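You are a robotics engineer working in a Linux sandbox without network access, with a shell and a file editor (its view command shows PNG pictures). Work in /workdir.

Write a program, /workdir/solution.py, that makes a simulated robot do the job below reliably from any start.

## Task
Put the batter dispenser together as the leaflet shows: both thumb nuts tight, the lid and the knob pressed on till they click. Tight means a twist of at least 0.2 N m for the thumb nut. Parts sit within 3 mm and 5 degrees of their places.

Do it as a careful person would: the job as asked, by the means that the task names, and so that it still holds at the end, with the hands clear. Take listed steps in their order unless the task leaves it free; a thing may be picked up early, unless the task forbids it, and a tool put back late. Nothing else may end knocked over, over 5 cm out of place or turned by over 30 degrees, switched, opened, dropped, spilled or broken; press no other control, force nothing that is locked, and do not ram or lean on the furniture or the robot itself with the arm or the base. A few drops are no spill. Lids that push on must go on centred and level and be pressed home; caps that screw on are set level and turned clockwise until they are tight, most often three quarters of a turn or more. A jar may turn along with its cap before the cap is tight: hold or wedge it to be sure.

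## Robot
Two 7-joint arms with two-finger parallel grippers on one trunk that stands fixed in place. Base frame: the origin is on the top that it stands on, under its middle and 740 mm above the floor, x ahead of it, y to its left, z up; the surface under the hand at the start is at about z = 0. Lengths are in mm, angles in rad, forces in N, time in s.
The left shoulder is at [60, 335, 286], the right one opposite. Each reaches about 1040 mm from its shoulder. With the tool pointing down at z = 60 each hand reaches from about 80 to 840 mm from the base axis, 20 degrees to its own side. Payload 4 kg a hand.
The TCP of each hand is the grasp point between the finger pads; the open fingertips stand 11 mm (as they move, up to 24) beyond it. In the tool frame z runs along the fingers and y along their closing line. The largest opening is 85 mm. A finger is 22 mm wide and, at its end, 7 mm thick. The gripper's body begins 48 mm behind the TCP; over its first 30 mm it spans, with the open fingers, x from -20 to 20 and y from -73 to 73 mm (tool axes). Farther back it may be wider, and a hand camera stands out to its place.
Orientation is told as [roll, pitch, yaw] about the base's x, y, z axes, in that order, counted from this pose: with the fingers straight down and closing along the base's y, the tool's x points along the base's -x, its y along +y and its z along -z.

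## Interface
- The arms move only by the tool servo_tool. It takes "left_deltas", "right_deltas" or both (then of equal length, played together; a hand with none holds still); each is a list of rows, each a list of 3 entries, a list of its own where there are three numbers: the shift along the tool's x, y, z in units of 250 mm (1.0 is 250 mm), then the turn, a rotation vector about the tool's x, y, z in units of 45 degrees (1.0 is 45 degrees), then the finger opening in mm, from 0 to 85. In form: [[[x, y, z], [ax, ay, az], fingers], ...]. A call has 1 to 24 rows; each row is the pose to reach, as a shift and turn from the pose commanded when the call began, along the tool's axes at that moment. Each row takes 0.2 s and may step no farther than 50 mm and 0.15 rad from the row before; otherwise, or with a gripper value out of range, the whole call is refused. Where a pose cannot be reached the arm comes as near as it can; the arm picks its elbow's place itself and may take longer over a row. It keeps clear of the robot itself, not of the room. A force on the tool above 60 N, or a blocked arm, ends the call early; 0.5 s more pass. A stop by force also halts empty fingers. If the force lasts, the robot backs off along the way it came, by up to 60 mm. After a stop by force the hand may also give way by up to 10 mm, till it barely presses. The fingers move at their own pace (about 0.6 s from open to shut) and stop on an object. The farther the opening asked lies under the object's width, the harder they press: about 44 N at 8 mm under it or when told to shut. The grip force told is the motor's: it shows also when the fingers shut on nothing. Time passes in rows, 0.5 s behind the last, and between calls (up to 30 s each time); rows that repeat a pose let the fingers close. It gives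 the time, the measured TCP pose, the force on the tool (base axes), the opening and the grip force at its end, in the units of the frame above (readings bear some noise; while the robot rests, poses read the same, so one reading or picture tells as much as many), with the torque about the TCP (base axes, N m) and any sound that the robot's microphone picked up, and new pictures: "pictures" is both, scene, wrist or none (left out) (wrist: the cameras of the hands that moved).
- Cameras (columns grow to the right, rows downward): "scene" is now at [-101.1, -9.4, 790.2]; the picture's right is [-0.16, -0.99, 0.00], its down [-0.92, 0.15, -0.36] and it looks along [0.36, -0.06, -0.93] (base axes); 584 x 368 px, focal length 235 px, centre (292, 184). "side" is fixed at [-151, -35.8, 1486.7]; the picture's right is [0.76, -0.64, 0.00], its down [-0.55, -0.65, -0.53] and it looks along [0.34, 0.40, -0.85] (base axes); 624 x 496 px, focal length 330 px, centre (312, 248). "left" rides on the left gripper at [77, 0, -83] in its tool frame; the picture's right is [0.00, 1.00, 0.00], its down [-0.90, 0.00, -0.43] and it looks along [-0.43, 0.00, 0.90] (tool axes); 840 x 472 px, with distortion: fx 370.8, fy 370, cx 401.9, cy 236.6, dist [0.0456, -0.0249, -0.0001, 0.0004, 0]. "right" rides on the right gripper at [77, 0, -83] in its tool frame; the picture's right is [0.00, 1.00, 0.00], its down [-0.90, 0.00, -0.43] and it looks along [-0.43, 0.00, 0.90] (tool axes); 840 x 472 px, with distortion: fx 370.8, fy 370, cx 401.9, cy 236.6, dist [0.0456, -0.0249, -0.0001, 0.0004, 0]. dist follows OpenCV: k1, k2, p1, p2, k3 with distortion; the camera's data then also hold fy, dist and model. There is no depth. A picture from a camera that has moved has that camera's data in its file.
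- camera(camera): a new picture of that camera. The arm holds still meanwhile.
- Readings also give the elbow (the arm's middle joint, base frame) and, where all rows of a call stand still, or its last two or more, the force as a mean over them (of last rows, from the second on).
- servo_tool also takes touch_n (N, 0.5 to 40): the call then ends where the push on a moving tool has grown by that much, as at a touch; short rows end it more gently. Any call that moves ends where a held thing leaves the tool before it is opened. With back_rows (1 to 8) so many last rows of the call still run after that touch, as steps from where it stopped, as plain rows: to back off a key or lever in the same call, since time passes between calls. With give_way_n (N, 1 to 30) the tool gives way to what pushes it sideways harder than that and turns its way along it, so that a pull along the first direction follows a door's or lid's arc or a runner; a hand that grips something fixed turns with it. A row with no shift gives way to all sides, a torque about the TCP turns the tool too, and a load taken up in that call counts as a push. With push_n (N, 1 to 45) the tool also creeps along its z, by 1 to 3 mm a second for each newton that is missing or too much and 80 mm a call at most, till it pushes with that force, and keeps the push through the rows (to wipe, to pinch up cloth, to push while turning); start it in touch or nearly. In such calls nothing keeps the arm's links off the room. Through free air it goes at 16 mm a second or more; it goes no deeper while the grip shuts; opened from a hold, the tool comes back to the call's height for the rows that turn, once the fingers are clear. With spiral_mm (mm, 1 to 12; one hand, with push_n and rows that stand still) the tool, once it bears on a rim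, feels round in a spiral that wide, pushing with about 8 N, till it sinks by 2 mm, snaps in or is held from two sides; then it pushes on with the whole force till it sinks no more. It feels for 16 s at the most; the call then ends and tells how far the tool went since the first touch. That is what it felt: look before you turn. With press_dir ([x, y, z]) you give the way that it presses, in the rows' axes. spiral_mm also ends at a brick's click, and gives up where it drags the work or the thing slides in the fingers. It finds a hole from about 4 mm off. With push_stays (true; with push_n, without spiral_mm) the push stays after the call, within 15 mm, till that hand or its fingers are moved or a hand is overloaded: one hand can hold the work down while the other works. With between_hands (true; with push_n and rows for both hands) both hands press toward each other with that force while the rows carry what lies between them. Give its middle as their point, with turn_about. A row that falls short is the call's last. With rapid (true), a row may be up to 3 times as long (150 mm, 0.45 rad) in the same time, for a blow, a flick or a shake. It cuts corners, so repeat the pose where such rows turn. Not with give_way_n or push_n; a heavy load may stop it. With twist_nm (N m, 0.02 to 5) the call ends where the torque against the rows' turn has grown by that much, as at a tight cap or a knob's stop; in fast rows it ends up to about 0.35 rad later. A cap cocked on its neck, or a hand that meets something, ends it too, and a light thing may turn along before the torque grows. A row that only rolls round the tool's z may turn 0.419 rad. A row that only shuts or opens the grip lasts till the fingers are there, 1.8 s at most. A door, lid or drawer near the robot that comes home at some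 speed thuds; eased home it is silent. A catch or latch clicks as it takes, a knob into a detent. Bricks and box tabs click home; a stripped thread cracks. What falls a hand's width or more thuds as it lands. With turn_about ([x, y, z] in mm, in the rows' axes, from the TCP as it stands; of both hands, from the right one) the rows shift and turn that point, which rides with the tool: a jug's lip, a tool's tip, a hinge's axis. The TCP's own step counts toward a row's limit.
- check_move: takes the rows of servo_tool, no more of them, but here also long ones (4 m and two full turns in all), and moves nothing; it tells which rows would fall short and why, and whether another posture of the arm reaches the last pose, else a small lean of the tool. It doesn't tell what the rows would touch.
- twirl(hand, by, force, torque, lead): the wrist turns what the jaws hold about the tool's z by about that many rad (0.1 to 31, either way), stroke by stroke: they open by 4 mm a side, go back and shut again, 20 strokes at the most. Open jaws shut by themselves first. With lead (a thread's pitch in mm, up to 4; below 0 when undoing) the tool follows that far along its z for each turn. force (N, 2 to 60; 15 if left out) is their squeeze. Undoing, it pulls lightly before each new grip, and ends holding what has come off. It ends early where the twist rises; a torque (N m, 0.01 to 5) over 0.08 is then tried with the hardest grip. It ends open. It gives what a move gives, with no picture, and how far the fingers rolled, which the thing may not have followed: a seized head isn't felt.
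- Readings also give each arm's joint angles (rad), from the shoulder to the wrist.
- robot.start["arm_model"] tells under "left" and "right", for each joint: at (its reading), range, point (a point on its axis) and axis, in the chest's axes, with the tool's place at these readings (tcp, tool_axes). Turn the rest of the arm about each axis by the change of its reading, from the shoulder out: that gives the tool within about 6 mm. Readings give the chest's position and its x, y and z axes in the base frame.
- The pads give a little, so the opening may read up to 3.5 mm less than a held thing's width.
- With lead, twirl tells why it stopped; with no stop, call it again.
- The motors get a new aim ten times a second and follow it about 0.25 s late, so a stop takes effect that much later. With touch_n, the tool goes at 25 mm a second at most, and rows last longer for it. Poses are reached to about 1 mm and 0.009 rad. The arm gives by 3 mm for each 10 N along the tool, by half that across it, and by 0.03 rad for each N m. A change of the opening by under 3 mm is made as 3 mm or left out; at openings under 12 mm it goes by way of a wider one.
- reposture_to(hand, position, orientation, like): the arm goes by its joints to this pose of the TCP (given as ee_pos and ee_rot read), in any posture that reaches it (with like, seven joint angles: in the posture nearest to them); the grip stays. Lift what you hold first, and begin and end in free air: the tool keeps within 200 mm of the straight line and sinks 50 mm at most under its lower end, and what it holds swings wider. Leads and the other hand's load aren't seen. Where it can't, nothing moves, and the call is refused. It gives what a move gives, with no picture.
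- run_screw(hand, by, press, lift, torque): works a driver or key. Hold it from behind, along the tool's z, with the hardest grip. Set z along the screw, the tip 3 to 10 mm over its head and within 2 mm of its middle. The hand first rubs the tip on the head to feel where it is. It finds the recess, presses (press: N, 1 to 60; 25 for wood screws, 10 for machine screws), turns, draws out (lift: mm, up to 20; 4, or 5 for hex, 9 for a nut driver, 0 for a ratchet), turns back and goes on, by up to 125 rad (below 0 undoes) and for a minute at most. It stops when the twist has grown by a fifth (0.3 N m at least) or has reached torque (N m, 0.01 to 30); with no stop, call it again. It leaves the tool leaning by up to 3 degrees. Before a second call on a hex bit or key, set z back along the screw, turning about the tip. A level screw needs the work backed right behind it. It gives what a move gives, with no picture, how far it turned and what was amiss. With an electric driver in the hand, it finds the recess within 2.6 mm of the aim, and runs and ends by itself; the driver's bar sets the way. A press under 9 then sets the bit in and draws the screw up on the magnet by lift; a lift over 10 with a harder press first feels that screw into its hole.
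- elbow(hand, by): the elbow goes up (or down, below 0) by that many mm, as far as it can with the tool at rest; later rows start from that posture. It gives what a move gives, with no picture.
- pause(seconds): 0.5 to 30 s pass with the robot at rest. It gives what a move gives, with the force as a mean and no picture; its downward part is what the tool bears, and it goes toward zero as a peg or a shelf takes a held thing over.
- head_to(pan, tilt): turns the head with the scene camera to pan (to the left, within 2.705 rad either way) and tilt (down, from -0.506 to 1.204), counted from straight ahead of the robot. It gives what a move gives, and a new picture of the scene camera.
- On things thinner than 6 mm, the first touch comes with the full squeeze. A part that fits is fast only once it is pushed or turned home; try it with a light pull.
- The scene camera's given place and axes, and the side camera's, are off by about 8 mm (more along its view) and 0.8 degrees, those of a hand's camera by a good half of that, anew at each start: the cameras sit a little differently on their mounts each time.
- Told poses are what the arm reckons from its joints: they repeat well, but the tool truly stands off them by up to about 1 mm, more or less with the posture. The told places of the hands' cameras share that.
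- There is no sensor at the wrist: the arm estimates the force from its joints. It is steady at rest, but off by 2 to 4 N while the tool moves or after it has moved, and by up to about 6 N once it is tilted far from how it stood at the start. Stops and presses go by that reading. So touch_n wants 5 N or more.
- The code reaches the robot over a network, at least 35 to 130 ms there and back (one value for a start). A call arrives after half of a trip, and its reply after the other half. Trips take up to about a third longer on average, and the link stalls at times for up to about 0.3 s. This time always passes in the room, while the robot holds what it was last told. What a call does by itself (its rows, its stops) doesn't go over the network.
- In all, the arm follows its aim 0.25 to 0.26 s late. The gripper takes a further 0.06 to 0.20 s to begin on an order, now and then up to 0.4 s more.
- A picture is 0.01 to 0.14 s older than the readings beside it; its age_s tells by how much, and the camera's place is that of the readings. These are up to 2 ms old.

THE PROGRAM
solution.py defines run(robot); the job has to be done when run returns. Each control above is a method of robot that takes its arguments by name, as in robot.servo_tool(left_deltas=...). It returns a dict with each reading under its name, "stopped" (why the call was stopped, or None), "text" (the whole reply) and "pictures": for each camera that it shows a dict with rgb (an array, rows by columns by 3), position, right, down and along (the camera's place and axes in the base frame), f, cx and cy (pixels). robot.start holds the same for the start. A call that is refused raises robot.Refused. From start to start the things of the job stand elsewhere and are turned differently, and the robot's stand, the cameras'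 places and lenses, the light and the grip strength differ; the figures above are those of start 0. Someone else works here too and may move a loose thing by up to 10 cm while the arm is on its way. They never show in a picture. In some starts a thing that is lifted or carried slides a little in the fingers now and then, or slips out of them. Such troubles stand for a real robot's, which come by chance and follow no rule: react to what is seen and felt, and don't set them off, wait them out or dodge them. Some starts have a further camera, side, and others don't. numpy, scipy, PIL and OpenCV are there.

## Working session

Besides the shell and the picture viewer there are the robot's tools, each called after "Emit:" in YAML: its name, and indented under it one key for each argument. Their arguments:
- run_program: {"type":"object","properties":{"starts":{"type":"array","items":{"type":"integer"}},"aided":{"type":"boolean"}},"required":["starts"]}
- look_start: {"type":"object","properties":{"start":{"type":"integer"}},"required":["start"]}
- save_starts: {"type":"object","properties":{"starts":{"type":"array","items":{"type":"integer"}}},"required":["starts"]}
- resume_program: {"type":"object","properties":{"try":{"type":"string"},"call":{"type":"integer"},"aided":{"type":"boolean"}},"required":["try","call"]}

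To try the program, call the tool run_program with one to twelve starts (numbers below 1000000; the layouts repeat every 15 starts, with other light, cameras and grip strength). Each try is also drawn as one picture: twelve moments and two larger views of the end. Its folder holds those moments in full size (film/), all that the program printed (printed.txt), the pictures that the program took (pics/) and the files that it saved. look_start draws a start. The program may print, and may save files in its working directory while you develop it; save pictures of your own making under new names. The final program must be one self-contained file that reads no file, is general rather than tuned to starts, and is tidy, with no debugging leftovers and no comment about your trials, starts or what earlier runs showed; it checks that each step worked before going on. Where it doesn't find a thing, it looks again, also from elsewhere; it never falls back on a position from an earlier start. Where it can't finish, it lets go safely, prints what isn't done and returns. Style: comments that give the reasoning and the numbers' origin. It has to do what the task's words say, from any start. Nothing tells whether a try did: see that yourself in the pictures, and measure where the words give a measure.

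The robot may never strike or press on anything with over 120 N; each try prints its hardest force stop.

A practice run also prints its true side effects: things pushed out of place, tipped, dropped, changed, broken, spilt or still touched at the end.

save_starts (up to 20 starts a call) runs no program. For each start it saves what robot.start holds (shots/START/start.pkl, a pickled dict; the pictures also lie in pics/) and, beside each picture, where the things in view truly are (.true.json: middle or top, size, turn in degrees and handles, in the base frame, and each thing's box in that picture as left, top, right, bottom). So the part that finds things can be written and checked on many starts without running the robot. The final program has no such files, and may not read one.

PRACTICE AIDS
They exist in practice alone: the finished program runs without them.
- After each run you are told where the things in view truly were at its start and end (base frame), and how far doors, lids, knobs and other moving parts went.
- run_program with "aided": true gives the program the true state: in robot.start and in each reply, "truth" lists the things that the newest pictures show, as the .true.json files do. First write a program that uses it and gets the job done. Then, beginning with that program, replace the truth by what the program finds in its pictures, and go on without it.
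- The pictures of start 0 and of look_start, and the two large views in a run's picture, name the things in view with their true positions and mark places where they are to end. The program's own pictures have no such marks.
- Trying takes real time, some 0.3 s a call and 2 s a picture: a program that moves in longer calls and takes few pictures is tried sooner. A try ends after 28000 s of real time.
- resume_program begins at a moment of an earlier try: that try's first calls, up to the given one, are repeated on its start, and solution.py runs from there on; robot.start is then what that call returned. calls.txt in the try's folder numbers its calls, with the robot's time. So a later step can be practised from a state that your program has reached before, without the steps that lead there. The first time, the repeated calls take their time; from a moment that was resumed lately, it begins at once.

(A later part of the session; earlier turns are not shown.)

```bash
cd /workdir; ls; ls src dev; wc -l src/*.py; ls runs | tail -20
```

```text
dev
pics
runs
shots
solution.py
src
start0
dev:
base0.py
base1.py
build.sh
crop.py
d.sh
drop.py
dry.py
dry.sh
dry2.py
exp.py
exp1.py
exp2.py
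exp3.py
exp4.py
exp5.py
exp6.py
exp7.py
exprun.py
kin.py
layouts.py
lib.py
main.py
meas.py
mont.py
pr.sh
rd.sh
rec.py
resume.py
s.sh
show.py
sub.py
survey.py
x1.py
x2.py
x3.py
x4.py
zoom.py

src:
00_head.py
10_solids.py
15_shapes.py
20_arm.py
30_view.py
35_fit.py
40_find.py
45_plan.py
50_bench.py
55_hands.py
60_job.py
70_run.py
  103 src/00_head.py
  160 src/10_solids.py
   69 src/15_shapes.py
  161 src/20_arm.py
  135 src/30_view.py
  152 src/35_fit.py
  182 src/40_find.py
  213 src/45_plan.py
  194 src/50_bench.py
  254 src/55_hands.py
  320 src/60_job.py
   14 src/70_run.py
 1957 total
031_start12
031_start4
032_start101
032_start102
032_start103
032_start104
033_start102
034_start102
035_start102
036_start3
037_start102
038_start3
039_start104
040_start104
041_start104
042_start11
042_start13
042_start2
042_start7
042_start8
```

```bash
cd /workdir; cat src/00_head.py src/10_solids.py src/15_shapes.py
```

```text
from contextlib import suppress
from copy import copy
from functools import lru_cache
from itertools import product
from typing import NamedTuple

import cv2
import numpy as np
from scipy.spatial.transform import Rotation

UP = np.array([0.0, 0.0, 1.0])


# ---------------------------------------------------------------- poses

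def wrap(angle, period=2 * np.pi):
    """The angle brought into half a period either side of zero."""
    return (angle + period / 2) % period - period / 2


def turn(rotvec):
    return Rotation.from_rotvec(rotvec).as_matrix()


def rotvec_of(matrix):
    return Rotation.from_matrix(matrix).as_rotvec()


def about_y(angle):
    c, s = np.cos(angle), np.sin(angle)
    return np.array([[c, 0, s], [0, 1, 0], [-s, 0, c]])


def about_z(angle):
    c, s = np.cos(angle), np.sin(angle)
    return np.array([[c, -s, 0], [s, c, 0], [0, 0, 1]])


def unit(vectors):
    return vectors / (np.linalg.norm(vectors, axis=-1, keepdims=True) + 1e-12)


def heading(vector):
    return float(np.arctan2(vector[1], vector[0]))


def level(angle):
    """The level unit vector with this heading."""
    return np.array([np.cos(angle), np.sin(angle), 0.0])


def apart(a, b):
    """The distance of two poses as seen from above."""
    return float(np.hypot(*(a.p - b.p)[:2]))


class Pose:
    """A place p and axes R (as columns) in some frame."""

    def __init__(self, p=(0, 0, 0), R=np.eye(3)):
        self.p, self.R = np.array(p, float), np.array(R, float)

    def __mul__(self, other):
        return Pose(self.R @ other.p + self.p, self.R @ other.R)

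    def inverse(self):
        return Pose(-self.R.T @ self.p, self.R.T)

    def outer(self, points):
        return np.asarray(points) @ self.R.T + self.p

    def inner(self, points):
        return (np.asarray(points) - self.p) @ self.R

    def shifted(self, shift):
        return Pose(self.p + shift, self.R)

    def raised(self, height):
        return self.shifted(UP * height)

    def turned(self, rotvec, about=None):
        about = self.p if about is None else about
        return Pose(turn(rotvec) @ (self.p - about) + about, turn(rotvec) @ self.R)

    @property
    def yaw(self):
        """Heading of the x axis, read off y so that it also holds for a tool that leans."""
        return heading(self.R[:, 1]) - np.pi / 2

    @property
    def tilt(self):
        return float(np.arccos(np.clip(self.R[2, 2], -1, 1)))


def at(x=0.0, y=0.0, z=0.0, yaw=0.0):
    return Pose((x, y, z), about_z(yaw))


def toward(start, end):
    """The pose at start whose z axis points at end."""
    axis = unit(np.subtract(end, start))
    across = np.cross(UP, axis)
    return Pose(start, turn(unit(across) * np.arccos(axis[2])))


# ---------------------------------------------------------------- shapes

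def box_distance(*excess):
    """Signed distance from a box, given how far a point lies beyond each pair of faces."""
    outside = np.sqrt(sum(np.maximum(e, 0) ** 2 for e in excess))
    return outside + np.minimum(np.maximum.reduce(excess), 0)


def grid_of(*axes):
    """All combinations of the values, one to a row."""
    return np.stack(np.meshgrid(*axes, indexing="ij"), -1).reshape(-1, len(axes))


def line_samples(a, b, spacing):
    """Points along a line, each with the line's direction."""
    count = max(1, int(np.linalg.norm(b - a) / spacing))
    shares = (np.arange(count)[:, None] + 0.5) / count
    return np.hstack([a + shares * (b - a), np.tile(unit(b - a), (count, 1))])


def circle_samples(radius, z, spacing):
    angle = np.linspace(0, 2 * np.pi, max(12, int(2 * np.pi * radius / spacing)), endpoint=False)
    c, s, zero = np.cos(angle), np.sin(angle), np.zeros_like(angle)
    return np.c_[radius * c, radius * s, z + zero, -s, c, zero]


class Round:
    """A cylinder or cone along z. radius and bore are one number or a (bottom, top) pair."""

    def __init__(self, radius, z0, z1, bore=0.0, place=Pose()):
        self.radius, self.bore = np.broadcast_to(radius, 2), np.broadcast_to(bore, 2)
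        self.z, self.place = (z0, z1), place

    def distance(self, points):
        x, y, z = np.moveaxis(points, -1, 0)
        rho = np.hypot(x, y)
        radial = rho - np.interp(z, self.z, self.radius)
        if self.bore.any():
            radial = np.maximum(radial, np.interp(z, self.z, self.bore) - rho)
        return box_distance(radial, np.maximum(self.z[0] - z, z - self.z[1]))

    def edges(self, eye, spacing):
        found = [circle_samples(r, z, spacing)
                 for radii in (self.radius, self.bore) for r, z in zip(radii, self.z) if r > 0]
        # The outline of the mantle lies where the line of sight grazes it.
        slope = (self.radius[1] - self.radius[0]) / (self.z[1] - self.z[0])
        graze = (self.radius[0] + slope * (eye[2] - self.z[0])) / (np.hypot(*eye[:2]) + 1e-6)
        for side in (-1, 1) if abs(graze) < 1 else ():
            out = level(heading(eye) + side * np.arccos(graze))
            ends = [out * r + UP * z for r, z in zip(self.radius, self.z)]
            found.append(line_samples(*ends, spacing))
        return found

    def corners(self):
        return np.vstack([circle_samples(r, z, 8)[:, :3] for r, z in zip(self.radius, self.z)])

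    def skin(self, spacing):
        heights = np.linspace(*self.z, int((self.z[1] - self.z[0]) / spacing) + 2)
        return np.vstack([circle_samples(np.interp(z, self.z, self.radius), z, spacing)[:, :3]
                          for z in heights])


class Box:
    """A box about the z axis; with a wall it is a frame, open above and below."""

    def __init__(self, length, width, z0, z1, wall=0.0, place=Pose()):
        self.half, self.middle = np.array([length, width, z1 - z0]) / 2, UP * (z0 + z1) / 2
        self.wall, self.place = wall, place

    def distance(self, points):
        x, y, z = np.moveaxis(np.abs(points - self.middle) - self.half, -1, 0)
        if self.wall:
            return np.maximum(box_distance(x, y, z), -np.maximum(x, y) - self.wall)
        return box_distance(x, y, z)

    def edges(self, eye, spacing):
        top, foot = np.split(self.corners(), 2)
        loops = [top, foot]
        if self.wall:
            loops.append(top - np.sign(top) * (self.wall, self.wall, 0))
        found = [line_samples(loop[i - 1], loop[i], spacing) for loop in loops for i in range(4)]
        return found + [line_samples(a, b, spacing) for a, b in zip(foot, top)]

    def corners(self):
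        signs = [(x, y, z) for z in (1, -1) for x, y in ((1, 1), (-1, 1), (-1, -1), (1, -1))]
        return self.middle + signs * self.half

    def skin(self, spacing):
        signs = grid_of(*[np.linspace(-1, 1, int(2 * half / spacing) + 2) for half in self.half])
        return self.middle + signs[np.abs(signs).max(1) == 1] * self.half


class Shape:
    """The solids that make up one thing, and holes (radius, place) of which the rim counts."""

    def __init__(self, *solids, holes=()):
        self.solids, self.holes = solids, holes
        self.corners = np.vstack([solid.place.outer(solid.corners()) for solid in solids])
        self.middle = (self.corners.min(0) + self.corners.max(0)) / 2
        self.radius = np.linalg.norm(self.corners - self.middle, axis=1).max()

    def distance(self, points):
        return np.minimum.reduce([s.distance(s.place.inner(points)) for s in self.solids])

    @lru_cache(maxsize=64)
    def skin(self, spacing):
        """Points all over the outside, at most spacing apart."""
        return np.vstack([solid.place.outer(solid.skin(spacing)) for solid in self.solids])

    def edges(self, eye, spacing):
        """Points on the edges seen from eye, hidden or not, and the edges' directions."""
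        found = [(s.place, np.vstack(s.edges(s.place.inner(eye), spacing))) for s in self.solids]
        found += [(place, circle_samples(radius, 0, spacing)) for radius, place in self.holes]
        return (np.vstack([place.outer(rows[:, :3]) for place, rows in found]),
                np.vstack([rows[:, 3:] @ place.R.T for place, rows in found]))


def joined(things):
    """The things as one shape, in the frame of the first."""
    solids = []
    for thing in things:
        for solid in map(copy, thing.shape.solids):
            solid.place = things[0].pose.inverse() * thing.pose * solid.place
            solids.append(solid)
    return Shape(*solids)


class Thing:
    """A shape at a pose."""

    def __init__(self, name, pose=None, shape=None):
        self.name, self.pose, self.shape = name, pose, shape or SHAPES[name]
        self.loose = not shape and name != "leaflet"  # small, and not yet built in

    @property
    def middle(self):
        return self.pose.outer(self.shape.middle)

    @property
    def top(self):
        return self.pose.outer(self.shape.corners)[:, 2].max()

    def distance(self, points):
        return self.shape.distance(self.pose.inner(points))

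    def placed(self, pose):
        """A like thing at another pose."""
        twin = copy(self)
        twin.pose = pose
        return twin

    @property
    def bottom(self):
        return self.pose.outer(self.shape.corners)[:, 2].min()

    def nudge(self, step):
        """Shift by the first three numbers and turn about the middle by the last three."""
        self.pose = self.pose.turned(step[3:], self.middle).shifted(step[:3])


# All sizes are in mm, measured by fitting edges in close pictures and by closing the fingers
# on the parts. Each shape stands as it sits in the dispenser, with z = 0 at its bottom.
STUD_X = 82.0
SHAPES = {
    "stand": Shape(
        Box(208.6, 128, 0, 15.7), Box(118, 65, 15.7, 18.5, wall=2),
        *[Round(radius, z0, z1, place=at(x)) for x in (-STUD_X, STUD_X)
          for radius, z0, z1 in ((8.8, 15.7, 78), (3.2, 78, 94.6))]),
    "tray": Shape(Box(109, 57, 0, 18, wall=2.1), Box(106, 54, 0.5, 4)),
    "grid": Shape(Box(100, 48, 0, 14),
                  *[Box(13.5, 18.5, 14, 28, place=at(x)) for x in (-43, 43)]),
    "bridge": Shape(Box(200, 54, 0, 8),
                    holes=[(16, at(z=8)), (4.2, at(-STUD_X, z=8)), (4.2, at(STUD_X, z=8))]),
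    "nut": Shape(Round(12.15, 5.5, 18, bore=4.2), Round(8.1, 0, 5.5, bore=4.2)),
    "nozzle": Shape(Round((6, 15), 0, 18), Round(15, 18, 26), Round(24, 26, 36),
                    Round(14, 36, 54), Round((14, 12.3), 54, 60), holes=[(9.4, at(z=60))]),
    "ring": Shape(Round(21, 0, 8, bore=14.4)),
    "hopper": Shape(Round((43, 44.1), 45.6, 100, bore=39.3),
                    Round((20, 39.3), 18, 50, bore=(14.8, 35)),
                    Round((21, 43), 18, 45.6, bore=(19, 39)), Round(21, 0, 18, bore=14.8)),
    "strainer": Shape(Round(38.75, 0, 4), Round(9.6, 4, 28), holes=[(6.5, at(z=28))]),
    "rod": Shape(Round(3.5, 0, 140), Round((3.5, 2.2), 140, 144), Round(8, 78, 81.3)),
    "spring": Shape(Round(6.5, 0.3, 31.7)),
    "lid": Shape(Round(38.7, 0, 7.2), Round(45.55, 7.2, 11), Round(15, 11, 33),
                 holes=[(3.95, at(z=33))]),
    "knob": Shape(Round(8.75, 0, 16), Round(13.85, 16, 25), Round((13.85, 11), 25, 28)),
    "block": Shape(Box(140, 60, 0, 30), holes=[(19, at(-35, z=30))]),
    "rest": Shape(Box(120, 14, 0, 14), *[Box(14, 72, 0, 14, place=at(x)) for x in (-50, 50)]),
    "leaflet": Shape(Box(420, 4, 0, 305, place=toward((0, -94, 0), (0, 58, 264))),
                     Box(420, 193, 0, 3)),
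}

# The robot's own parts that stand on the table: the head's mast and both arms' columns.
TRUNK = Shape(
    Round(50, 0, 85), Box(175, 70, 85, 120, place=at(-15)),
    Round(18, 0, 700, place=toward((0, 0, 100), (-110, 0, 790))),
    *[Round(50, 0, 335, place=at(60, y)) for y in (-330, 330)])


def finger_reach(gap):
    """How far the fingertips stand beyond the TCP: 11 mm open, 24 mm shut, on a 57 mm link."""
    return min(24.0, np.sqrt(57.05 ** 2 - (gap / 2 - 5) ** 2) - 32)


@lru_cache(maxsize=None)
def finger_shape(gap):
    """Both fingers with their links, in the tool's frame."""
    tip, solids = finger_reach(gap), []

    def link(side, width, thick, *ends):
        start, end = np.array([(0, side * y, z) for y, z in ends])
        return Box(width, thick, 0, np.linalg.norm(end - start), place=toward(start, end))

    for side in (-1, 1):
        pad, knuckle = gap / 2, (gap / 2 + 24, tip - 52)
        solids += [link(side, 22, 7, (pad + 3.5, tip - 37.5), (pad + 3.5, tip)),
                   link(side, 22, 14, (pad + 7, tip - 50), (pad + 7, tip - 19)),
                   link(side, 27, 15, (knuckle[0] + 4, tip - 56), (pad + 8, tip - 33)),
                   link(side, 39, 12, (13, -77), (pad + 9, tip - 42)),
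                   link(side, 27, 16, (56 + gap / 12, -66 - gap / 4), knuckle)]
    return Shape(*solids)


# The rest of the hand up to the wrist, in the tool's frame: palm, flange, camera and fittings.
HAND_BODY = Shape(
    Box(60, 90, -100, -62), Round(47, -340, -95), Box(55, 46, -120, -70, place=at(82)),
    Box(40, 46, -135, -85, place=at(-55)), Box(45, 95, -185, -140, place=at(62)))
```

```bash
cd /workdir; cat src/20_arm.py src/30_view.py src/35_fit.py
```

```text
# ---------------------------------------------------------------- one arm

class Trouble(Exception):
    """A step went otherwise than planned; the job looks afresh and tries it again."""


class Stuck(Exception):
    """The job can't go on."""


class Slipped(Trouble):
    """The part is no longer between the fingers."""


FINGERS_DOWN = np.diag([-1.0, 1.0, -1.0])

# Link lengths and the shoulder's place, from robot.start["arm_model"] at zero angles.
UPPER_ARM, FOREARM, HAND = 420.8, 314.3, 309.5
SHOULDER = np.array([60.0, 330.0, 285.8])
# Its joint ranges, less about 0.15 rad so that straight moves have room left.
JOINT_LOW = np.array([-2.9, -2.05, -2.9, 0.3, -2.9, -1.9, -2.85])
JOINT_HIGH = np.array([2.9, 2.05, 2.9, 2.4, 2.9, 1.9, 2.85])


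def tool_axes(yaw, lean=0.0):
    """Fingers down with the camera facing along yaw; lean swings them to the camera's side."""
    return about_z(yaw) @ about_y(lean) @ FINGERS_DOWN


class Arm:
    """One arm: its last readings, its kinematics and its moves."""

    def __init__(self, robot, side):
        self.robot, self.side = robot, side
        self.mirror = 1 if side == "left" else -1
        self.shoulder = SHOULDER * (1, self.mirror, 1)
        self.mount = np.zeros(6)  # how far the camera sits off its told place: shift and turn
        self.load = self.carry = None  # the thing that it holds, and its pose in the tool's frame
        self.clicked = False  # whether a click has been heard since this was last cleared
        self.read(robot.start)
        self.asked = min(85.0, self.gap)

    def read(self, reply):
        told = lambda name: np.array(reply[f"{self.side}_{name}"], float)
        axes = Rotation.from_euler("xyz", told("ee_rot")).as_matrix() @ FINGERS_DOWN
        self.tool = Pose(told("ee_pos"), axes)
        self.joints, self.force = told("joint angles"), told("contact_force")
        self.gap, self.squeeze = float(told("finger_gap")), float(told("grip_force"))
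        self.text, self.stopped = reply["text"], reply["stopped"]
        self.clicked |= any(f"heard: {sound}" in self.text for sound in ("snap", "click"))
        if self.load:
            self.load.pose = self.tool * self.carry
            if "left the tool" in self.text or self.gap < 1 or self.squeeze < 0.6:
                raise Slipped("it left the fingers")
        return reply

    def hold(self, thing):
        """Note that the thing, as it stands now, rides with the tool."""
        self.load, self.carry = thing, self.tool.inverse() * thing.pose

    def tool_for(self, pose):
        """The tool's pose that puts the load at this pose."""
        return pose * self.carry.inverse()

    def station(self, swing, radius, height, lean=0.0):
        """A tool pose round the shoulder, with swing counted toward the arm's own side."""
        way = swing * self.mirror
        return Pose(self.shoulder * (1, 1, 0) + level(way) * radius + UP * height,
                    tool_axes(way + np.pi, lean))

    def posture(self, tool):
        """Joint angles for this tool pose with the elbow straight up, or None if out of reach."""
        wrist = tool.p - HAND * tool.R[:, 2] - self.shoulder
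        cosine = (wrist @ wrist - UPPER_ARM ** 2 - FOREARM ** 2) / (2 * UPPER_ARM * FOREARM)
        if abs(cosine) > 1:
            return None
        elbow, swing = np.arccos(cosine), heading(wrist)
        lift = (np.arctan2(np.hypot(*wrist[:2]), wrist[2])
                - np.arctan2(FOREARM * np.sin(elbow), UPPER_ARM + FOREARM * cosine))
        rest = (about_z(swing) @ about_y(lift + elbow)).T @ tool.R @ about_z(np.pi)
        roll = wrap(heading(rest[:, 2]), np.pi)
        rest = about_z(-roll) @ rest
        bend, twist = np.arctan2(rest[0, 2], rest[2, 2]), np.arctan2(rest[1, 0], rest[1, 1])
        m = self.mirror
        joints = np.array([-m * swing, lift, 0, elbow, m * roll, bend, m * twist])
        return joints if ((joints > JOINT_LOW) & (joints < JOINT_HIGH)).all() else None

    def links(self, joints):
        """The elbow, the wrist and the tool's pose at these joint angles."""
        q, m = joints, self.mirror
        axes = about_z(-m * q[0]) @ about_y(q[1])
        elbow = self.shoulder + UPPER_ARM * axes[:, 2]
        axes = axes @ about_z(m * q[2]) @ about_y(q[3])
        wrist = elbow + FOREARM * axes[:, 2]
        axes = axes @ about_z(m * q[4]) @ about_y(q[5]) @ about_z(m * q[6] + np.pi)
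        return elbow, wrist, Pose(wrist + HAND * axes[:, 2], axes)

    def swing_to(self, joints):
        """Go by the joints, which keeps the elbow up and the wrist off its stops."""
        tool = self.links(joints)[2]
        angles = Rotation.from_matrix(tool.R @ FINGERS_DOWN).as_euler("xyz")
        try:
            self.read(self.robot.reposture_to(
                hand=self.side, position=tool.p.tolist(), orientation=angles.tolist(),
                like=joints.tolist()))
        except self.robot.Refused as refusal:
            raise Trouble(f"the {self.side} arm finds no way: {refusal}")
        if np.linalg.norm(self.tool.p - tool.p) > 10:
            raise Trouble(f"the {self.side} arm was stopped on its way")

    def follow(self, stops):
        """Swing from stop to stop; widely in pieces, as each has to keep near its straight line."""
        for start, end in zip([self.joints] + stops, stops):
            for joints in np.linspace(start, end, int(abs(end[0] - start[0]) / 1.2) + 2)[1:]:
                if np.abs(joints - self.joints).max() > 0.03:
                    self.swing_to(joints)

    def play(self, poses, **options):
        """Run through the poses. Rows count from the measured pose, so errors don't add up."""
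        back = self.tool.inverse()
        steps = [back * pose for pose in poses]
        rows = [[(step.p / 250).tolist(), (rotvec_of(step.R) / (np.pi / 4)).tolist(), self.asked]
                for step in steps]
        return self.read(self.robot.servo_tool(**{f"{self.side}_deltas": rows}, **options))

    def line_to(self, tool, step=30.0, rest=0, **options):
        """Go straight, step mm a row, and rest for so many rows. Returns the last reply."""
        while True:
            shift, spin = tool.p - self.tool.p, rotvec_of(tool.R @ self.tool.R.T)
            count = int(max(np.linalg.norm(shift) / step, np.linalg.norm(spin) / 0.12)) + 1
            shares = np.minimum(np.arange(1, count + rest + 1) / count, 1)[:24]
            reply = self.play([self.tool.turned(spin * k).shifted(shift * k) for k in shares],
                              **options)
            if "out of reach" in self.text:
                raise Trouble(f"the {self.side} arm fell short")
            if self.stopped or count + rest <= 24:
                return reply

    def settle_at(self, tool, within=0.25, **options):
        """Go to the pose and take out the millimetre by which a move misses."""
        for _ in range(4):
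            spin = rotvec_of(tool.R @ self.tool.R.T)
            if max(np.linalg.norm(self.tool.p - tool.p), 50 * np.linalg.norm(spin)) < within:
                return
            if self.line_to(tool, **options)["stopped"]:
                raise Trouble(f"the {self.side} arm met something")

    def jaws(self, gap):
        if gap != self.asked:
            self.asked = float(gap)
            self.play([self.tool])

    def view_from(self, tool):
        """Go straight to the pose and take a picture. It is up to 0.14 s older than the readings,
        so the arm rests first."""
        reply = self.line_to(tool, rest=1, pictures="wrist")
        if self.stopped:
            raise Trouble(f"the {self.side} arm met something")
        return View(reply["pictures"][self.side], self)


# ---------------------------------------------------------------- pictures

# The hand camera's place and its right, down and along axes in the tool's frame, as told.
CAMERA = Pose((77, 0, -83), np.array([[0, 1, 0], [-0.9031, 0, -0.4294], [-0.4294, 0, 0.9031]]).T)


def ramp(value, low, high):
    """0 at low, 1 at high, in either order."""
    return np.clip((value - low) / (high - low), 0, 1)


def colour_layers(rgb):
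    """For each colour class, how well each pixel fits it (0 to 1).

    Colours count against the table's, which is the bluest large area in a picture. That takes
    out the camera's cast and exposure, and a shadow on the table still reads as table.
    """
    red, green, blue = np.moveaxis(np.log(cv2.GaussianBlur(rgb, (0, 0), 0.9) + 6), -1, 0)
    cool, sky, light = green - red, blue - green, (red + green + blue) / 3
    blueness = (cool + sky)[(cool - sky < 0.25) & (light > 4.0)]
    mode = np.percentile(blueness, 97)
    for _ in range(5):
        mode = np.median(blueness[np.abs(blueness - mode) < 0.07])
    table = (np.abs(cool + sky - mode) < 0.05) & (cool - sky < 0.25) & (light > 4.0)
    cool, sky, light = (layer - np.median(layer[table]) for layer in (cool, sky, light))
    plain = ramp(cool, -0.45, -0.33) * ramp(cool, 0.25, 0.15) * ramp(sky, -0.4, -0.28)
    table = ramp(cool + sky, -0.17, -0.08) * ramp(cool, 0.25, 0.15) * ramp(light, -1.1, -0.8)
    return {
        "table": table,
        "teal": ramp(cool - sky, 0.15, 0.3) * ramp(cool, 0.05, 0.2),
        "red": ramp(cool - sky, -0.25, -0.5) * ramp(cool, -0.4, -0.6),
        "wood": ramp(sky, -0.25, -0.4) * ramp(cool - sky, -0.4, -0.25),
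        "black": plain * (1 - table) * ramp(light, -0.15, -0.45),
        "white": plain * (1 - table) * ramp(light, -0.45, -0.1),
        "grey": plain * (1 - table),
    }


def in_sight(eye, points, things):
    """Which points these things don't hide from the eye."""
    shown, rays, steps = np.ones(len(points), bool), unit(eye - points), np.linspace(1, 8, 60)
    for thing in things:
        miss = np.linalg.norm(np.cross(thing.middle - points, rays), axis=1)
        test = np.flatnonzero(shown & (miss < thing.shape.radius))
        if len(test):
            # Walk along each line of sight; longer steps need a wider berth, or thin walls
            # would be stepped over.
            walk = points[test, None] + rays[test, None] * np.cumsum(steps)[:, None]
            inside = thing.distance(walk) < np.maximum(steps / 2 - 1.5, -0.05)
            shown[test[inside.any(1)]] = False
    return shown


class View:
    """A picture, freed of lens distortion, with the pose of its camera."""

    def __init__(self, picture, arm=None):
        axes = np.array([picture["right"], picture["down"], picture["along"]]).T
        self.told = Pose(picture["position"], Rotation.from_matrix(axes).as_matrix())
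        self.lens = np.array([[picture["f"], 0, picture["cx"]],
                              [0, picture.get("fy", picture["f"]), picture["cy"]], [0, 0, 1]])
        self.size = picture["rgb"].shape[1::-1]
        source = cv2.initUndistortRectifyMap(
            self.lens, np.array(picture.get("dist", np.zeros(5)), float), None, self.lens,
            self.size, cv2.CV_32FC1)
        rgb = cv2.remap(picture["rgb"], *source, cv2.INTER_CUBIC,
                        borderMode=cv2.BORDER_REPLICATE).astype(np.float32)
        self.layers = colour_layers(rgb)
        # The root evens out the grain between dark and bright areas.
        self.tone = cv2.GaussianBlur(np.sqrt(rgb + 8), (0, 0), 0.7)
        self.grain = np.median(np.linalg.norm(np.diff(self.tone, axis=1), axis=2))
        free = cv2.remap(np.ones(self.size[::-1], np.uint8), *source, cv2.INTER_NEAREST)
        self.arm, self.mount = arm, arm.mount if arm else np.zeros(6)
        if arm:
            # The told place of a hand camera is steadiest when taken from the TCP's reading.
            self.tool = Pose(arm.tool.p, self.told.R @ CAMERA.R.T)
            self.told = self.tool * CAMERA
            self.blank_shape(free, finger_shape(round(arm.gap)), self.tool)
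        # Till the mount is known, the fingers may show 20 pixels from where they are expected.
        margin = 4 if self.mount.any() or not arm else 20
        self.free = cv2.erode(free, None, iterations=margin).astype(np.float32)
        self.free[:4] = self.free[-4:] = self.free[:, :4] = self.free[:, -4:] = 0
        self.unhidden = self.free.copy()
        self.blank_shape(self.unhidden, TRUNK, Pose())
        self.riders = [copy(arm.load)] if arm and arm.load else []
        for rider in self.riders:
            self.blank_shape(self.unhidden, rider.shape, rider.pose)

    def blank(self, mask, corners):
        """Clear the mask where the hull of these corners stands in the picture."""
        # Lines between the corners stand in for those that lie behind the camera.
        points = np.vstack([np.linspace(corners, np.roll(corners, by, 0), 12).reshape(-1, 3)
                            for by in (1, len(corners) // 2)])
        pixels = self.project(points[self.camera.inner(points)[:, 2] > 10])
        if len(pixels) > 2:
            cv2.fillConvexPoly(mask, cv2.convexHull(pixels.astype(np.int32)), 0)

    def blank_shape(self, mask, shape, pose):
        for solid in shape.solids:
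            self.blank(mask, (pose * solid.place).outer(solid.corners()))

    @lru_cache(maxsize=64)
    def coarser(self, factor):
        """The view with pixels that many times as wide, in two tones: blueness and brightness."""
        twin = copy(self)
        twin.lens = self.lens / [[factor], [factor], [1]]
        tone = np.dstack([20 * np.log(self.tone[..., 2] / self.tone[..., 0]), self.tone.mean(2)])
        twin.tone = cv2.GaussianBlur(tone, (0, 0), 0.6 * factor)[::factor, ::factor].copy()
        twin.free = self.free[::factor, ::factor].copy()
        twin.grain = np.median(np.linalg.norm(np.diff(twin.tone, axis=1), axis=2))
        return twin

    @property
    def camera(self):
        return self.told * Pose(self.mount[:3], turn(self.mount[3:]))

    def project(self, points):
        seen = self.camera.inner(points) @ self.lens.T
        return seen[..., :2] / np.maximum(seen[..., 2:], 1.0)

    def sample(self, image, pixels):
        """The image's values at the pixels, zero outside it."""
        if not pixels.size:
            return np.zeros(pixels.shape[:-1] + image.shape[2:])
        rows = pixels.reshape(len(pixels), -1, 2).astype(np.float32)
        values = cv2.remap(image, rows, None, cv2.INTER_LINEAR)
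        return values.reshape(pixels.shape[:-1] + image.shape[2:])

    def shows(self, points, things):
        """Which points the picture takes in, unhidden by these things."""
        shown = self.sample(self.free, self.project(points)) > 0.5
        shown[shown] = in_sight(self.camera.p, points[shown], things)
        return shown


# ---------------------------------------------------------------- fitting shapes to pictures

class Edges:
    """The edge points of a thing that one view shows, and where the picture has them."""

    def __init__(self, view, thing, others):
        eye = thing.pose.inner(view.camera.p)
        distance = np.linalg.norm(eye - thing.shape.middle)
        if thing.name == "spring":
            # Its coils merge into an outline where a pixel spans 1.3 mm, half their pitch.
            view = view.coarser(max(1, round(1.3 * view.lens[0, 0] / distance)))
        self.pixel = distance / view.lens[0, 0]
        points, ways = thing.shape.edges(eye, max(4 * self.pixel, thing.shape.radius / 40))
        shown = in_sight(view.camera.p, thing.pose.outer(points), [thing])
        whole = shown.sum()
        others = others + [rider for rider in view.riders if rider.name != thing.name]
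        shown[shown] = view.shows(thing.pose.outer(points[shown]), others)
        self.view, self.thing, self.points, self.ways = view, thing, points[shown], ways[shown]
        self.share = shown.sum() / max(whole, 1) if shown.sum() >= 8 else 0.0

    def lay_out(self):
        """Project the points, and note by how many pixels each moves across its edge per mm
        and per rad of the thing, and of the camera on its mount."""
        view, pose, camera = self.view, self.thing.pose, self.view.camera
        points = pose.outer(self.points)
        self.pixels = view.project(points)
        self.along = unit(view.project(points + 0.1 * self.ways @ pose.R.T) - self.pixels)
        self.normal = self.along[:, ::-1] * (-1, 1)
        shift = np.stack([((view.project(points + 0.1 * axis) - self.pixels) * self.normal).sum(1)
                          for axis in np.eye(3)], 1) / 0.1
        self.by_thing = np.c_[shift, np.cross(points - self.thing.middle, shift)]
        self.by_mount = -np.c_[shift @ camera.R, np.cross(points - camera.p, shift) @ camera.R]

    def slopes(self, reach):
        """The picture's slope across each edge, in half pixels from -reach to reach."""
        offsets = np.arange(-2 * reach - 1, 2 * reach + 2) / 2
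        line = self.pixels[:, None] + self.normal[:, None] * offsets[:, None]
        tone = sum(self.view.sample(self.view.tone, line + k * self.along[:, None])
                   for k in (-1.5, 0, 1.5)) / 3
        free = self.view.sample(self.view.free, line[:, 1:-1])
        return np.linalg.norm(tone[:, 2:] - tone[:, :-2], axis=2) * free

    def peaks(self, reach):
        """For each point, how far off its edge lies (pixels), and how much that counts."""
        self.lay_out()
        slopes = self.slopes(reach + 1)
        left, here, right = slopes[:, :-2], slopes[:, 1:-1], slopes[:, 2:]
        offsets = np.arange(-2 * reach - 1, 2 * reach + 2) / 2
        merit = here * (here >= right) * (here > left) * np.exp(-0.5 * (offsets / reach) ** 2)
        best = np.arange(len(merit)), merit.argmax(1)
        left, here, right = left[best], here[best], right[best]
        miss = offsets[best[1]] + 0.25 * (left - right) / np.minimum(left - 2 * here + right, -1e-6)
        miss = np.where(merit[best] > 0, miss, reach)
        sharp = ramp(here - 1.5 * self.view.grain, 0, 0.5) * (merit[best] > 0)
        return miss, sharp / (1 + (1.5 * miss / reach) ** 2) ** 2

    def support(self):
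        """The share of the points that lie on an edge of the picture."""
        return float(self.peaks(2)[1].mean())


# Steps spread evenly over six dimensions, for the rough search of a fit.
TRIALS = np.vstack([np.zeros(6), np.random.default_rng(0).uniform(-1, 1, (1200, 6))])

# The errors of neighbouring edge points go together, so a whole view counts only as much as
# 25 points that are each good to half a pixel.
VIEW_WEIGHT = 25 / 0.5 ** 2


def fit(thing, views, others, spread, frame=None):
    """Move the thing onto its edges in the views; return the support that it finds (0 to 1).

    spread tells how far it may be off: three shifts (mm) along the axes of frame and three turns
    (rad) about them. Without a frame these are the base's axes through the thing's middle.
    """
    frame = frame or Pose(thing.middle)
    lever = np.cross(frame.R.T, thing.middle - frame.p).T
    basis = np.block([[frame.R, lever], [np.zeros((3, 3)), frame.R]]) * spread
    moved = np.zeros(6)

    def sightings():
        return [e for e in (Edges(view, thing, others) for view in views) if e.share > 0.1]

    edges = sightings()
    for scale in (1.0, 0.5, 0.2) if edges else ():
        merit = 0
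        for e in edges:
            e.lay_out()
            moves = (scale * TRIALS) @ (e.by_thing @ basis).T
            reach = int(min(np.abs(moves).max(), 60)) + 2
            sharp = np.sqrt(ramp(e.slopes(reach) - e.view.grain, 0, 2)).astype(np.float32)
            sharp = cv2.GaussianBlur(sharp, (0, 1), 0.5 + reach / 6)
            columns = np.rint(2 * (moves + reach)).astype(int).clip(0, 4 * reach)
            merit = merit + e.share * sharp[np.arange(len(sharp)), columns].mean(1)
        step = scale * TRIALS[np.argmax(merit * (1 - 0.02 * scale * (TRIALS ** 2).sum(1)))]
        thing.nudge(basis @ step)
        moved += step
    edges = sightings()
    for reach in (3, 2, 2, 2) if edges else ():
        normal, pull = np.eye(6), -moved
        for e in edges:
            miss, weight = e.peaks(reach)
            rows, weight = e.by_thing @ basis, weight * VIEW_WEIGHT * e.share / len(weight)
            normal, pull = normal + rows.T * weight @ rows, pull + rows.T @ (weight * miss)
        step = np.linalg.solve(normal, pull)
        thing.nudge(basis @ step)
        moved += step
    if not edges:
        return 0.0
    return float(np.average([e.support() for e in edges], weights=[e.share for e in edges]))


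def fit_either(thing, views, others, likely, possible, frame=None):
    """Fit within the likely spread, or within the possible one where that gives a clearly other
    pose with clearly more support: more freedom always finds a little more."""
    twin = copy(thing)
    support = fit(thing, views, others, likely, frame)
    rival = fit(twin, views, others, possible, frame)
    corners = thing.shape.corners
    change = np.linalg.norm(twin.pose.outer(corners) - thing.pose.outer(corners), axis=1).max()
    if rival > support + 0.08 and (change > 2 or support < 0.4):
        thing.pose, support = twin.pose, rival
    return support


def calibrate(arms, things, views, others, reaches):
    """Adjust the cameras' mounts and the things' places on the table until all views agree."""
    size = 6 * len(arms) + 3 * len(things)
    # The mounts are told to within about 5 mm and half a degree.
    prior = np.r_[np.tile([5.0] * 3 + [0.01] * 3, len(arms)), np.tile([10, 10, 0.1], len(things))]
    for count, reach in enumerate(reaches):
        if count % 3 == 0:
            edges = [Edges(view, thing, [t for t in others if t is not thing])
                     for view in views if view.arm in arms for thing in things]
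        normal, pull = np.diag(prior ** -2.0), np.zeros(size)
        pull[:6 * len(arms)] = -np.concatenate([arm.mount for arm in arms])
        pull /= prior ** 2
        for e in (e for e in edges if e.share > 0.4):
            miss, weight = e.peaks(reach)
            rows, weight = np.zeros((len(miss), size)), weight * VIEW_WEIGHT * e.share / len(miss)
            first = 6 * arms.index(e.view.arm)
            rows[:, first:first + 6] = e.by_mount
            first = 6 * len(arms) + 3 * things.index(e.thing)
            rows[:, first:first + 3] = e.by_thing[:, [0, 1, 5]]
            normal, pull = normal + rows.T * weight @ rows, pull + rows.T @ (weight * miss)
        step = np.linalg.solve(normal, pull)
        for arm, change in zip(arms, step[:6 * len(arms)].reshape(-1, 6)):
            arm.mount += change
        for thing, (x, y, yaw) in zip(things, step[6 * len(arms):].reshape(-1, 3)):
            thing.nudge(np.array([x, y, 0, 0, 0, yaw]))
```

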